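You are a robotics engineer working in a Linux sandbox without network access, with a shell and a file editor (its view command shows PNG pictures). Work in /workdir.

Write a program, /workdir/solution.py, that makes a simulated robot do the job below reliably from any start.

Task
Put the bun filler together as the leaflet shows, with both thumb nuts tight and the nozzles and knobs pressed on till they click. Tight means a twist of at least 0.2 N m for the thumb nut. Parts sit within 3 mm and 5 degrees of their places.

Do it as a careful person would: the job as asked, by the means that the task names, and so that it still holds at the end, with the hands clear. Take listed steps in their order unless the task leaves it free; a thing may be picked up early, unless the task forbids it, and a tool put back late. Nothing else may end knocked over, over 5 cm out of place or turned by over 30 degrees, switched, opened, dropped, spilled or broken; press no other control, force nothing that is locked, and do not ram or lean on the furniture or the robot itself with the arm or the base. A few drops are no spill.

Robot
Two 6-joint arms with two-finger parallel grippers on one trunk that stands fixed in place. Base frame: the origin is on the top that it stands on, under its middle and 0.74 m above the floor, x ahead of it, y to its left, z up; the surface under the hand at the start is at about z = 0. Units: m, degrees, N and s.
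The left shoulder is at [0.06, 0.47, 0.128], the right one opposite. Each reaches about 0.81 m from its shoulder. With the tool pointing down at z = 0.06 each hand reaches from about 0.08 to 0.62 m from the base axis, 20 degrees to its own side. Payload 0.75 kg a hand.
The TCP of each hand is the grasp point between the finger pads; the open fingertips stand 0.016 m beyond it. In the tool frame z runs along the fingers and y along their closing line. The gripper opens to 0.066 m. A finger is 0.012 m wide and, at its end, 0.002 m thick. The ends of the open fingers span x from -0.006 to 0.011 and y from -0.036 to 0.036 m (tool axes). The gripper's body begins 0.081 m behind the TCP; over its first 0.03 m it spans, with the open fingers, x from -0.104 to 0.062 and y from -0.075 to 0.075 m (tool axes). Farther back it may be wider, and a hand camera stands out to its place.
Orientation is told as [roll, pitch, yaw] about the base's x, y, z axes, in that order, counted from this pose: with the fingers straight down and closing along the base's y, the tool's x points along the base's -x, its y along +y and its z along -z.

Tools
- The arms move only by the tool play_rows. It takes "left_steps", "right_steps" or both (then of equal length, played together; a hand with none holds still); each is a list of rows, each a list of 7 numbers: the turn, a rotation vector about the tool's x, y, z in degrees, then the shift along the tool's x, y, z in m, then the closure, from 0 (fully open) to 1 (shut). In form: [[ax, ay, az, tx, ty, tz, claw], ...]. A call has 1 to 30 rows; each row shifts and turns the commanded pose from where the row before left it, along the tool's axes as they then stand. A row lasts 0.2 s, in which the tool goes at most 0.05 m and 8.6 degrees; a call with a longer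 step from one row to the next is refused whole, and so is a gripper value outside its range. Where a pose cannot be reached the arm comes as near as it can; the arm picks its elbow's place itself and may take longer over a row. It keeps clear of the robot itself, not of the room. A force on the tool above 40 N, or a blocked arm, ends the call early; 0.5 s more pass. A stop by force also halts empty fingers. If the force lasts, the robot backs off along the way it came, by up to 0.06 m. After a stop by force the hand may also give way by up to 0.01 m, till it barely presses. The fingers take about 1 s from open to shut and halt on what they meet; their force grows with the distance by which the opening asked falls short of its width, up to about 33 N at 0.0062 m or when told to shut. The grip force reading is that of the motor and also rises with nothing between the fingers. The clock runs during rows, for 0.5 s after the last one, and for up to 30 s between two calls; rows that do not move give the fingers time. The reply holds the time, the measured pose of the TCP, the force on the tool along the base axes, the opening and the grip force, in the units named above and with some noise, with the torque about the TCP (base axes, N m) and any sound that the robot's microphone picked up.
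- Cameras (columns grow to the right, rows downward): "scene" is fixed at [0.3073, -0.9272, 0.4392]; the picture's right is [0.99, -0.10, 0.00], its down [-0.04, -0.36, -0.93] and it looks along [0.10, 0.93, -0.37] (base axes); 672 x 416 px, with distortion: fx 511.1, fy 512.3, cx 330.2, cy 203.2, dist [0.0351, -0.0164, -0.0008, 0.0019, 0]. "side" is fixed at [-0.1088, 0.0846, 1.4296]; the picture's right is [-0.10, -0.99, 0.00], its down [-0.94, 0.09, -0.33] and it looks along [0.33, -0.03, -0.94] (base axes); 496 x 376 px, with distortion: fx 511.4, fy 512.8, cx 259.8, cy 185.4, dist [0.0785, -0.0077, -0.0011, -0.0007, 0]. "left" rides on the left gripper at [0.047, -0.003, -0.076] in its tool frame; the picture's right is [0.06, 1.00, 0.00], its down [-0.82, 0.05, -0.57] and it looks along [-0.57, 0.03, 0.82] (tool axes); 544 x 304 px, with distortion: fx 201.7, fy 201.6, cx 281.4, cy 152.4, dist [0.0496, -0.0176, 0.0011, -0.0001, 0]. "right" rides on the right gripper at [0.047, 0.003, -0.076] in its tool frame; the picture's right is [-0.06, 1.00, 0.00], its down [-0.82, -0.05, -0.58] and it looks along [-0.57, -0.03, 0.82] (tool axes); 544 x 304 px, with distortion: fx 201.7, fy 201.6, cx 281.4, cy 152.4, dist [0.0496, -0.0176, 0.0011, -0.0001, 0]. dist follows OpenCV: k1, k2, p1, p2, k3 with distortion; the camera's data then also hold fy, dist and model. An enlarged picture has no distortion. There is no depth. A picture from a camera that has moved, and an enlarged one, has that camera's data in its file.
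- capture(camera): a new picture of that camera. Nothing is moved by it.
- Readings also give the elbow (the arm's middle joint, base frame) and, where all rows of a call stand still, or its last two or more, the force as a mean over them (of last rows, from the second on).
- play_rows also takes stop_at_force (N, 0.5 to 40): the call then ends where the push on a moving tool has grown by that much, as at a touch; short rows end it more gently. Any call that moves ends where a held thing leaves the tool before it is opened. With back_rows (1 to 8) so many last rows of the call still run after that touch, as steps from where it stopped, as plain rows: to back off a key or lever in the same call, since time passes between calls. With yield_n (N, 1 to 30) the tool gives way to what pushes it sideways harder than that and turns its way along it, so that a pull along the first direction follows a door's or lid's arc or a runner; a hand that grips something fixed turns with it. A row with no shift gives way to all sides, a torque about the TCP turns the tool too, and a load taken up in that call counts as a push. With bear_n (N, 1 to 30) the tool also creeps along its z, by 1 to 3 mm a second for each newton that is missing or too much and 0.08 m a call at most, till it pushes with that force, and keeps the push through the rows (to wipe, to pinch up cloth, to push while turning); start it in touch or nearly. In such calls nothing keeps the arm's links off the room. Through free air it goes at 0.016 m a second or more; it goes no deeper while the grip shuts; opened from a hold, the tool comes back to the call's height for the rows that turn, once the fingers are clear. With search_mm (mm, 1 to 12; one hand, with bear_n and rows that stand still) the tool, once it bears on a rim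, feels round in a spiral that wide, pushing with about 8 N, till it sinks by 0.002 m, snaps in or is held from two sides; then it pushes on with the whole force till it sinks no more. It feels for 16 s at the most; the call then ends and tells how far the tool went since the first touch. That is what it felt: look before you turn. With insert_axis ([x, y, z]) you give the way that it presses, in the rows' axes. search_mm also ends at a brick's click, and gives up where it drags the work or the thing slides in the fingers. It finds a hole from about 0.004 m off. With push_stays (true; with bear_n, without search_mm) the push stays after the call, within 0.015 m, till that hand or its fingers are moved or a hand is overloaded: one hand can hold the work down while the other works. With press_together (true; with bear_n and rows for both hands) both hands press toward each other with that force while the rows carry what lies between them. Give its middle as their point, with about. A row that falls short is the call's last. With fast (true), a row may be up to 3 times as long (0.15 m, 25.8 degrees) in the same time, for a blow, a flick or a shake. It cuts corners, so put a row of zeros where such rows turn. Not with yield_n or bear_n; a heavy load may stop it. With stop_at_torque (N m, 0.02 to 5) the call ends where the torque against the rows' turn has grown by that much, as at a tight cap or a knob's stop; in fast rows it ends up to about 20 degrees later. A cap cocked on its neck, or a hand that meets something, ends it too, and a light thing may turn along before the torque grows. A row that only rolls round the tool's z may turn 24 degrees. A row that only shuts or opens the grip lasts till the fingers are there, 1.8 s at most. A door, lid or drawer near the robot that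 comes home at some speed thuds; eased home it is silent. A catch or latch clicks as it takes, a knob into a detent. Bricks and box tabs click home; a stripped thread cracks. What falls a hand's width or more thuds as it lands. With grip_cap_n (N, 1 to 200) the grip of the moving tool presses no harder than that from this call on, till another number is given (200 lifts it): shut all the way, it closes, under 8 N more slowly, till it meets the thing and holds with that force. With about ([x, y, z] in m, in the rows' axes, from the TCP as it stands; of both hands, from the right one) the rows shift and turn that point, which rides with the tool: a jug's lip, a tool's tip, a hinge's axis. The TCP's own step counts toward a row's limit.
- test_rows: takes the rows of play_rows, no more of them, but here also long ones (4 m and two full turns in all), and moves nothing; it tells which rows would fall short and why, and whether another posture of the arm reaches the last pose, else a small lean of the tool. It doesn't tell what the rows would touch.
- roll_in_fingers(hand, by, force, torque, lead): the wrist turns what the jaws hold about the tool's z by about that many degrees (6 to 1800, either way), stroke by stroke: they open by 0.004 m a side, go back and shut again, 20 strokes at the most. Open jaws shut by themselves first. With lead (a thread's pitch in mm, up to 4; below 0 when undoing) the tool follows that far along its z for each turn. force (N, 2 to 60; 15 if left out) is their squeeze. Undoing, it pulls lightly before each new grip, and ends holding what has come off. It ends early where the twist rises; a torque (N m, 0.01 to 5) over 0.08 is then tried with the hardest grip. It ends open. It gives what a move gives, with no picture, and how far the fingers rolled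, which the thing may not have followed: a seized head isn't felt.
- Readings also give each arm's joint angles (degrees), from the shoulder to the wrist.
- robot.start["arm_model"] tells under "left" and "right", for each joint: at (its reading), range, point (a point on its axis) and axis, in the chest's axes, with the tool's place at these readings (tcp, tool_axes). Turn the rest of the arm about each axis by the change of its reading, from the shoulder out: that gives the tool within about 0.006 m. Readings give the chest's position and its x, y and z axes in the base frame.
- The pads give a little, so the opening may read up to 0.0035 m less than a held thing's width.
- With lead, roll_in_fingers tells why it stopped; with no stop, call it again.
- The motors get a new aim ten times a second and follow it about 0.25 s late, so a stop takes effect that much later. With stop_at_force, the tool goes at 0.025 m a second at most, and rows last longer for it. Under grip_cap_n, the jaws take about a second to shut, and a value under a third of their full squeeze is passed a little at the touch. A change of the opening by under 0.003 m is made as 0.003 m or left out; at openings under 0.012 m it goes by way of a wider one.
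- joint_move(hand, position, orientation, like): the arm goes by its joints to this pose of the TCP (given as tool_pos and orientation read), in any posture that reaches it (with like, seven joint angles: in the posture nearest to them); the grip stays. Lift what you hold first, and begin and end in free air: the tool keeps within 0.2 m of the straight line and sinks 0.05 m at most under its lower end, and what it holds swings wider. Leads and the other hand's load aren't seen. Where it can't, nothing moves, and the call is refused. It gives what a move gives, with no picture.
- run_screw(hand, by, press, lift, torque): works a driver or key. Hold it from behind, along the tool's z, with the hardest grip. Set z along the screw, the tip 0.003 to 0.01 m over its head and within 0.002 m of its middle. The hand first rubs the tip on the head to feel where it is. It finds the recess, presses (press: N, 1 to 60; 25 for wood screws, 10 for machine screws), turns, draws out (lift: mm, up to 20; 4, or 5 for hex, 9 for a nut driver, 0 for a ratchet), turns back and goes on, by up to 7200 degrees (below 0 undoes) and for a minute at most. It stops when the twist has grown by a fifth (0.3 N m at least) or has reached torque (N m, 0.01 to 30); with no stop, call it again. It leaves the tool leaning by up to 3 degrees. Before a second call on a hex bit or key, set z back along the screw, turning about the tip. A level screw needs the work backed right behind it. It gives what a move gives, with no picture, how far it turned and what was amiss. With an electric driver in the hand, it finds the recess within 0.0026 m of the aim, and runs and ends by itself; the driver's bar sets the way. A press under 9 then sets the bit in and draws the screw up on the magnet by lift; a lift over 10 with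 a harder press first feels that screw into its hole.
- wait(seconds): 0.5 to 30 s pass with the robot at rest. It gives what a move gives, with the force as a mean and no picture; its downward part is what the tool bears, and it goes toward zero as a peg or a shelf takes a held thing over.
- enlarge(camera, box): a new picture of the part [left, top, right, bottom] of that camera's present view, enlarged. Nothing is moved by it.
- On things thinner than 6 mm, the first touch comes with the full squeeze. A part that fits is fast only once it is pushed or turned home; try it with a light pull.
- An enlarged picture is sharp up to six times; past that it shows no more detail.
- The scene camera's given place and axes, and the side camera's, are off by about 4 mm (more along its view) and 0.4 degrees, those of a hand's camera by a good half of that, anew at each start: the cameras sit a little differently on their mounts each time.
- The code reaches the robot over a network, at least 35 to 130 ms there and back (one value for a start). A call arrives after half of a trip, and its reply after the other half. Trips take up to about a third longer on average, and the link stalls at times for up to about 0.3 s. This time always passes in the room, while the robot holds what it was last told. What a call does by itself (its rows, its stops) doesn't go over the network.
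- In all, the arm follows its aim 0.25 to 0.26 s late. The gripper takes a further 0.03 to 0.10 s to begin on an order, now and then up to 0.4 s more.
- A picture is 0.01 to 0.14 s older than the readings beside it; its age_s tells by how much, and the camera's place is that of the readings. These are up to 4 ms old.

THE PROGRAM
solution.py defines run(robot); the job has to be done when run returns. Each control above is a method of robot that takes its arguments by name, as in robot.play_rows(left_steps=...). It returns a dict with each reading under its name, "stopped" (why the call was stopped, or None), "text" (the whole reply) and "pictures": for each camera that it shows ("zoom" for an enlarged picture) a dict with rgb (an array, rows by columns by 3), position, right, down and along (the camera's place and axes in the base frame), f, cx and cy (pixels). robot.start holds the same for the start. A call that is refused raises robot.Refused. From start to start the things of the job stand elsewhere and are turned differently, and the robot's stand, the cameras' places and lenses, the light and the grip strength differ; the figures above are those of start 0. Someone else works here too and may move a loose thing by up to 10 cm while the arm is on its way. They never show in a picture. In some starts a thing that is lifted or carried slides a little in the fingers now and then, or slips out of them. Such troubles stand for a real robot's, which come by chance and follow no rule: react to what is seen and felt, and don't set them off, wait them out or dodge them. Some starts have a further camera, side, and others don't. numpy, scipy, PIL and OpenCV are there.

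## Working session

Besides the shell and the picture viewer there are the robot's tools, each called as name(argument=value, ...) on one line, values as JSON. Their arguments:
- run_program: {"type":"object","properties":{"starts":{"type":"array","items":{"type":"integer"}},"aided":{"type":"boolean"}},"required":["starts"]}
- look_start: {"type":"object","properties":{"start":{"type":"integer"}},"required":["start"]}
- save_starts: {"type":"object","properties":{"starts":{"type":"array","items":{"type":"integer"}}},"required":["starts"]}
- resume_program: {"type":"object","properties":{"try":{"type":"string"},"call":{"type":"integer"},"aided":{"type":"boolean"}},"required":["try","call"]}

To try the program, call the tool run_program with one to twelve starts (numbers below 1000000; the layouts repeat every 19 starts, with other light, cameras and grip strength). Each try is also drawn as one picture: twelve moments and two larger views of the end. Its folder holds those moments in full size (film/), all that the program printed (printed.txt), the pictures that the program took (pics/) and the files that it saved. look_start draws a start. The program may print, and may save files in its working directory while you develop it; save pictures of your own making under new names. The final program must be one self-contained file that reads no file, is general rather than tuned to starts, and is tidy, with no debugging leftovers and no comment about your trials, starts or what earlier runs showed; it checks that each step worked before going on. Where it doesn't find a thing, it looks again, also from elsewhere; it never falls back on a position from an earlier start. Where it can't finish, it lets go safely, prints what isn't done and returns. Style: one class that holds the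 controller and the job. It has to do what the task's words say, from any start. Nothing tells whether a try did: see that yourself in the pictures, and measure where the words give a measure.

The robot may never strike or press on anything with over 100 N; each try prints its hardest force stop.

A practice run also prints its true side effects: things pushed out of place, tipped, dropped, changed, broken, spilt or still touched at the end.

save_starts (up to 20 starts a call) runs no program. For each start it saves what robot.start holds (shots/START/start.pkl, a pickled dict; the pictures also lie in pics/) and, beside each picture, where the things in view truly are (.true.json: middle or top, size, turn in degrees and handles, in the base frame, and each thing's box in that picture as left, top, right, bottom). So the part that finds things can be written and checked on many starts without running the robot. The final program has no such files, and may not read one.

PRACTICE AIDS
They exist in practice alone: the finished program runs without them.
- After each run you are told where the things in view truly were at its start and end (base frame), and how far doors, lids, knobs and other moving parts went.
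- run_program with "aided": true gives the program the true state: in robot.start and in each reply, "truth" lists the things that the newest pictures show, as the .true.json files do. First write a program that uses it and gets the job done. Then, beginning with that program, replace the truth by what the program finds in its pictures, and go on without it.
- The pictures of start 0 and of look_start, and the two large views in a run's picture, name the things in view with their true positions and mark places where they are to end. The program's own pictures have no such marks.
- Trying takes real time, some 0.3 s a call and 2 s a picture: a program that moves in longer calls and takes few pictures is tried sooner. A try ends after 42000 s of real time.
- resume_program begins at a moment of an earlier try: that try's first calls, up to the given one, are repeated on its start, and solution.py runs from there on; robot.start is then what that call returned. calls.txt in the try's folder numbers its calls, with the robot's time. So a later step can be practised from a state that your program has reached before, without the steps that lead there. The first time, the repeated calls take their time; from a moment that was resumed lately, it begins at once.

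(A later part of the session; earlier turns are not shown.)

View /tmp/last078.png

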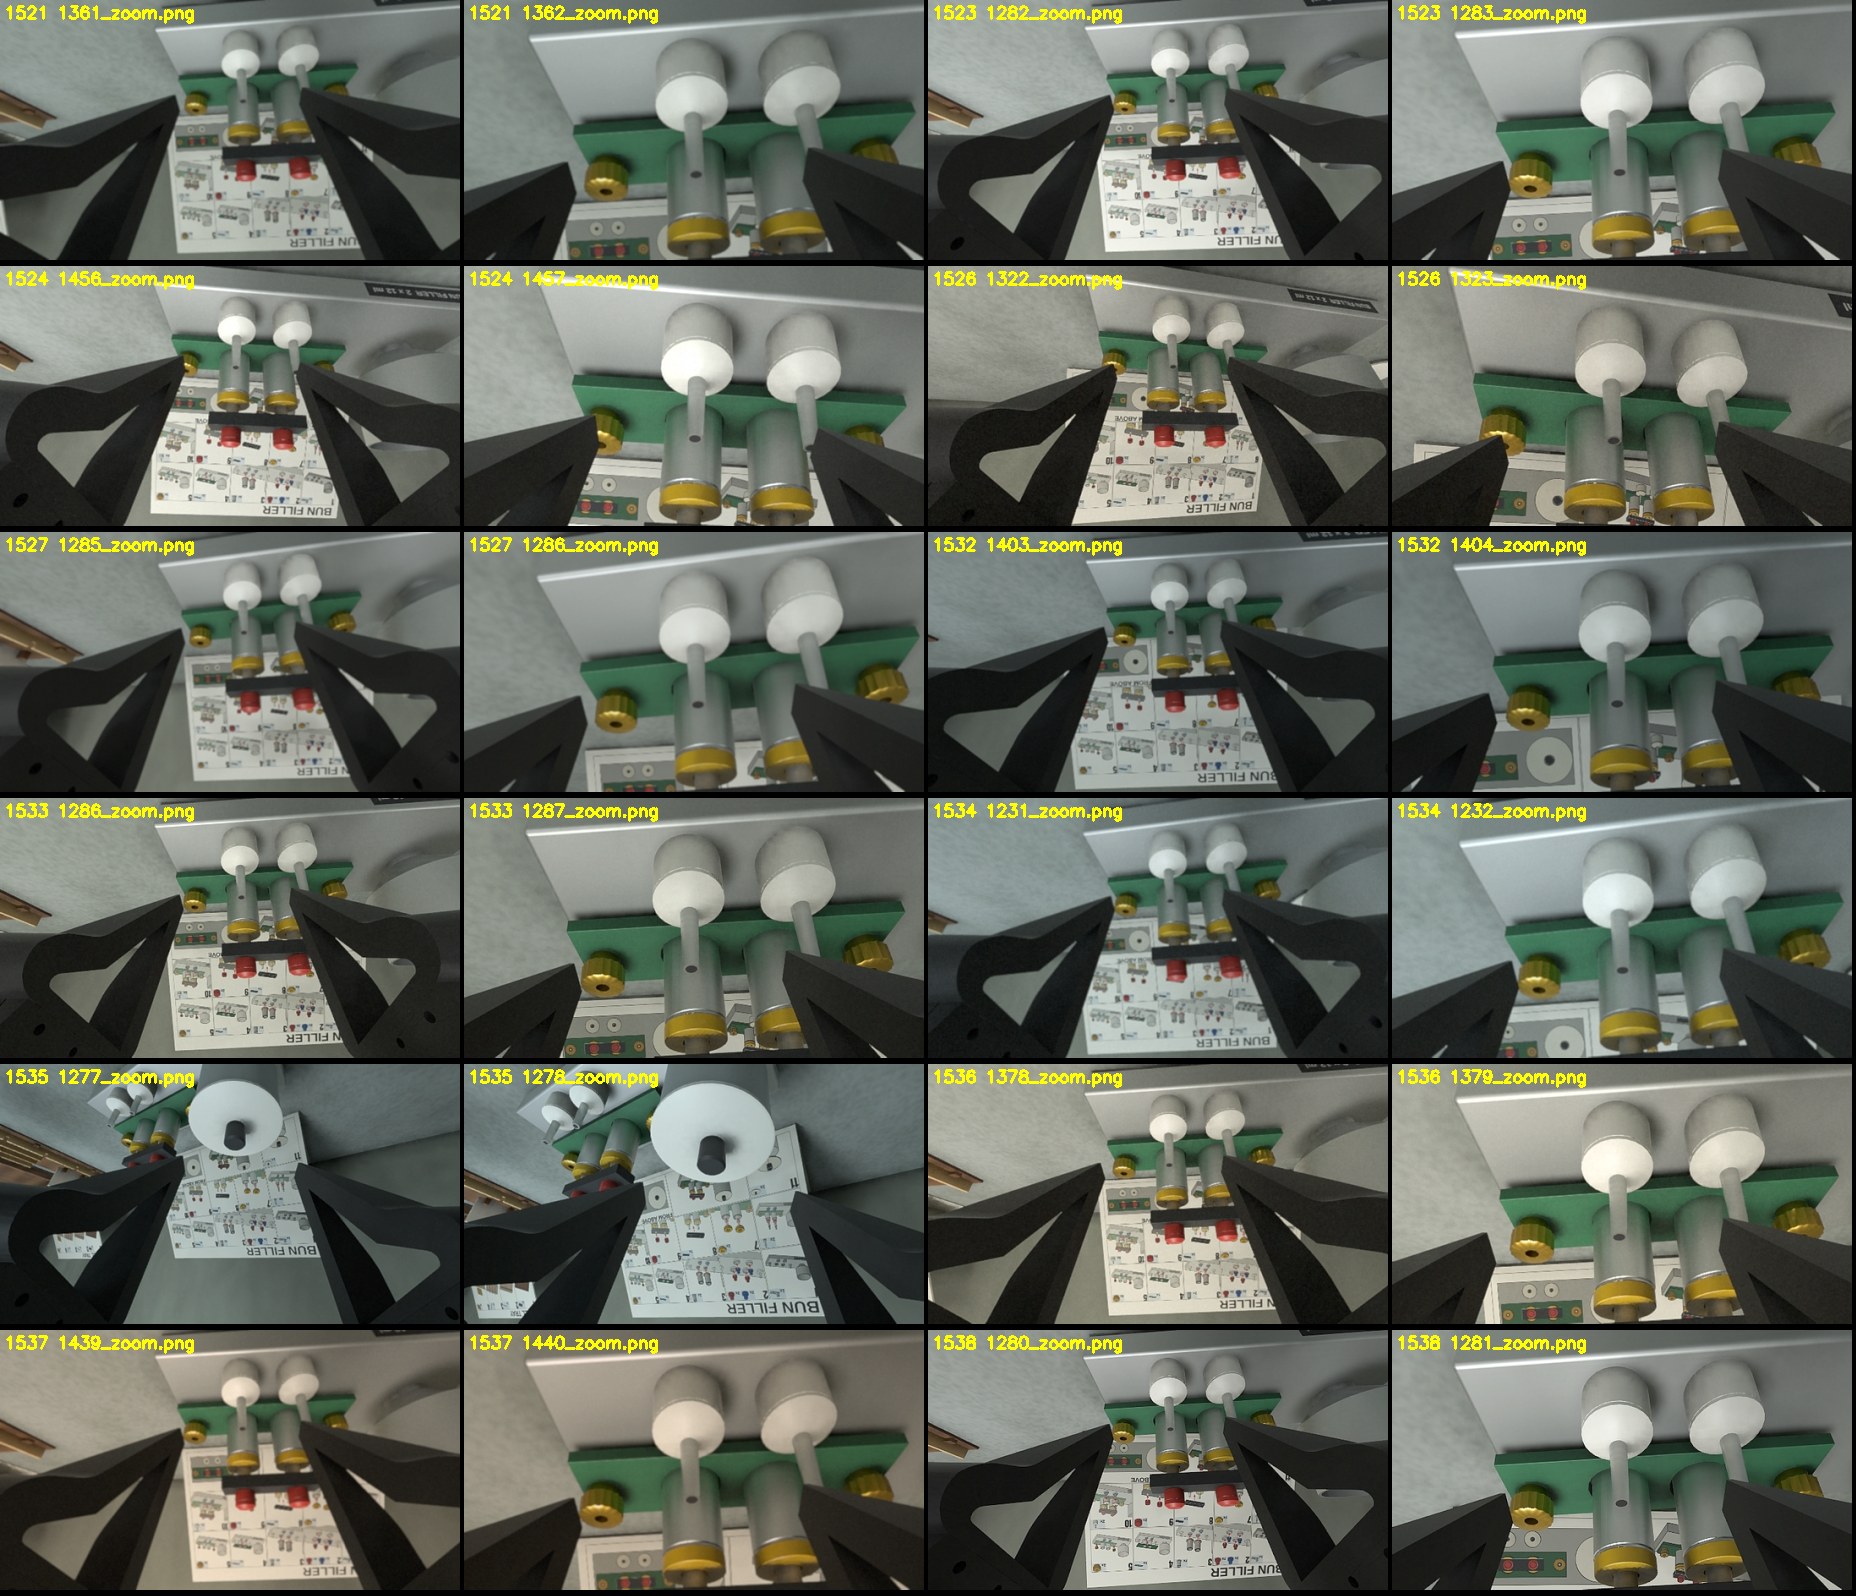

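View /workdir/runs/078_start1537/film.png

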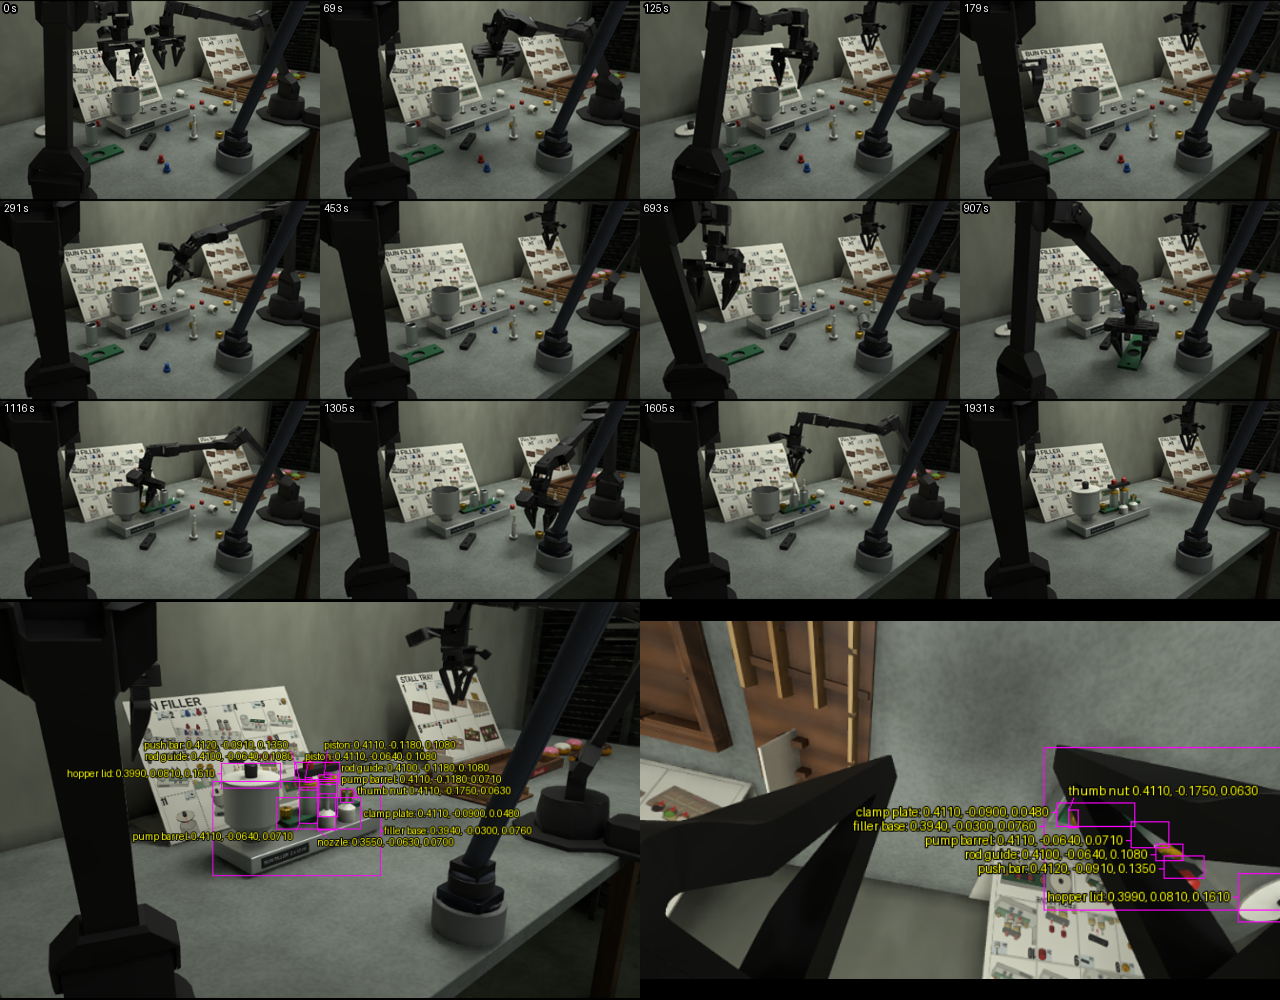

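```bash
cd /workdir && cmp solution.py runs/078_start1526/solution.py && echo same && grep -n "#" solution.py | grep -v "# ---" | cut -c1-150; python - <<'E'
import cv2,glob,os,numpy as np
num=lambda f:int(os.path.basename(f).split('_')[0])
fs=[f for f in sorted(glob.glob('runs/078_start1526/pics/*.png'),key=num) if num(f)>1150]
def brass(f):
    h=cv2.cvtColor(cv2.imread(f),cv2.COLOR_BGR2HSV)
    return ((h[...,0]>15)&(h[...,0]<30)&(h[...,1]>150)).mean()*((h[...,0]>55)&(h[...,0]<85)&(h[...,1]>110)).mean()
pick=sorted(sorted(fs,key=brass)[-5:],key=num)+[sorted(glob.glob('runs/078_start1526/film/*.png'))[-1]]
t=[cv2.resize(cv2.imread(f),(620,360)) for f in pick]
cv2.imwrite('/tmp/n1526.png',np.vstack([np.hstack(t[:3]),np.hstack(t[3:])])); print(pick)
E
```

```text
same
175:#
176:# A shape has edges(eye) -> points, tangents, normals and weights of the edges that show from the
177:# eye; hides(eye, points); distance(points); and skin, points spread over its surface.
483:#
484:# A view is a camera's pose, its tiles (enlarged pictures) and the bodies, as (shapes, pose),
485:# that may stand in its way.
1278:    #
1279:    # A site is a pose of the part, with the heights that it is lifted through there.  A hold is a
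1280:    # hand and the angle between that hand and the part's axis; it stays the same during a move.
['runs/078_start1526/pics/1210_zoom.png', 'runs/078_start1526/pics/1228_zoom.png', 'runs/078_start1526/pics/1257_zoom.png', 'runs/078_start1526/pics/1277_zoom.png', 'runs/078_start1526/pics/1323_zoom.png', 'runs/078_start1526/film/11_1670s.png']
```

View /tmp/n1526.png

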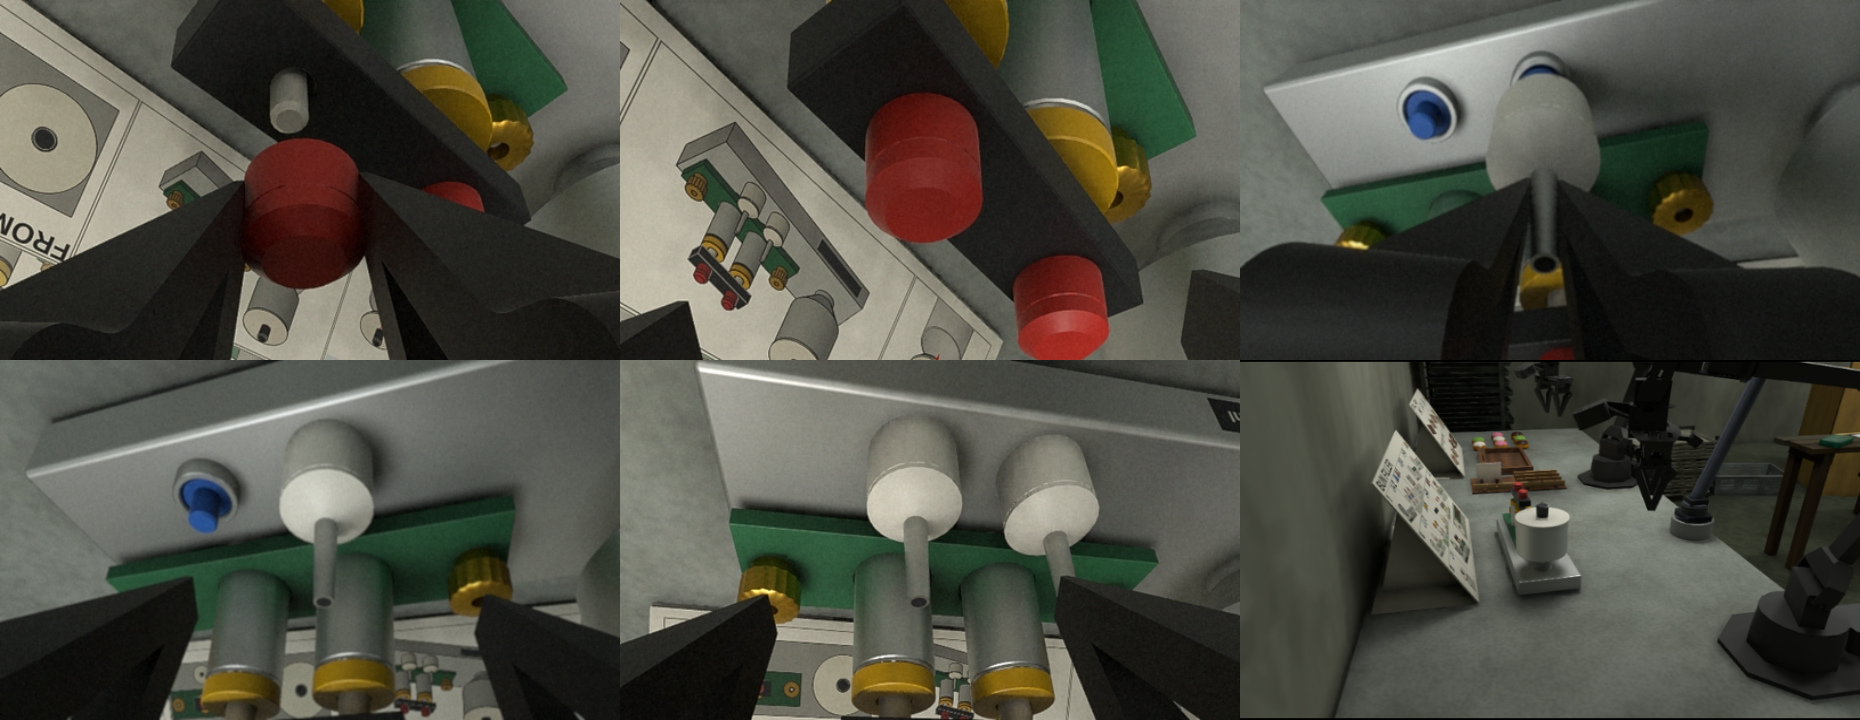

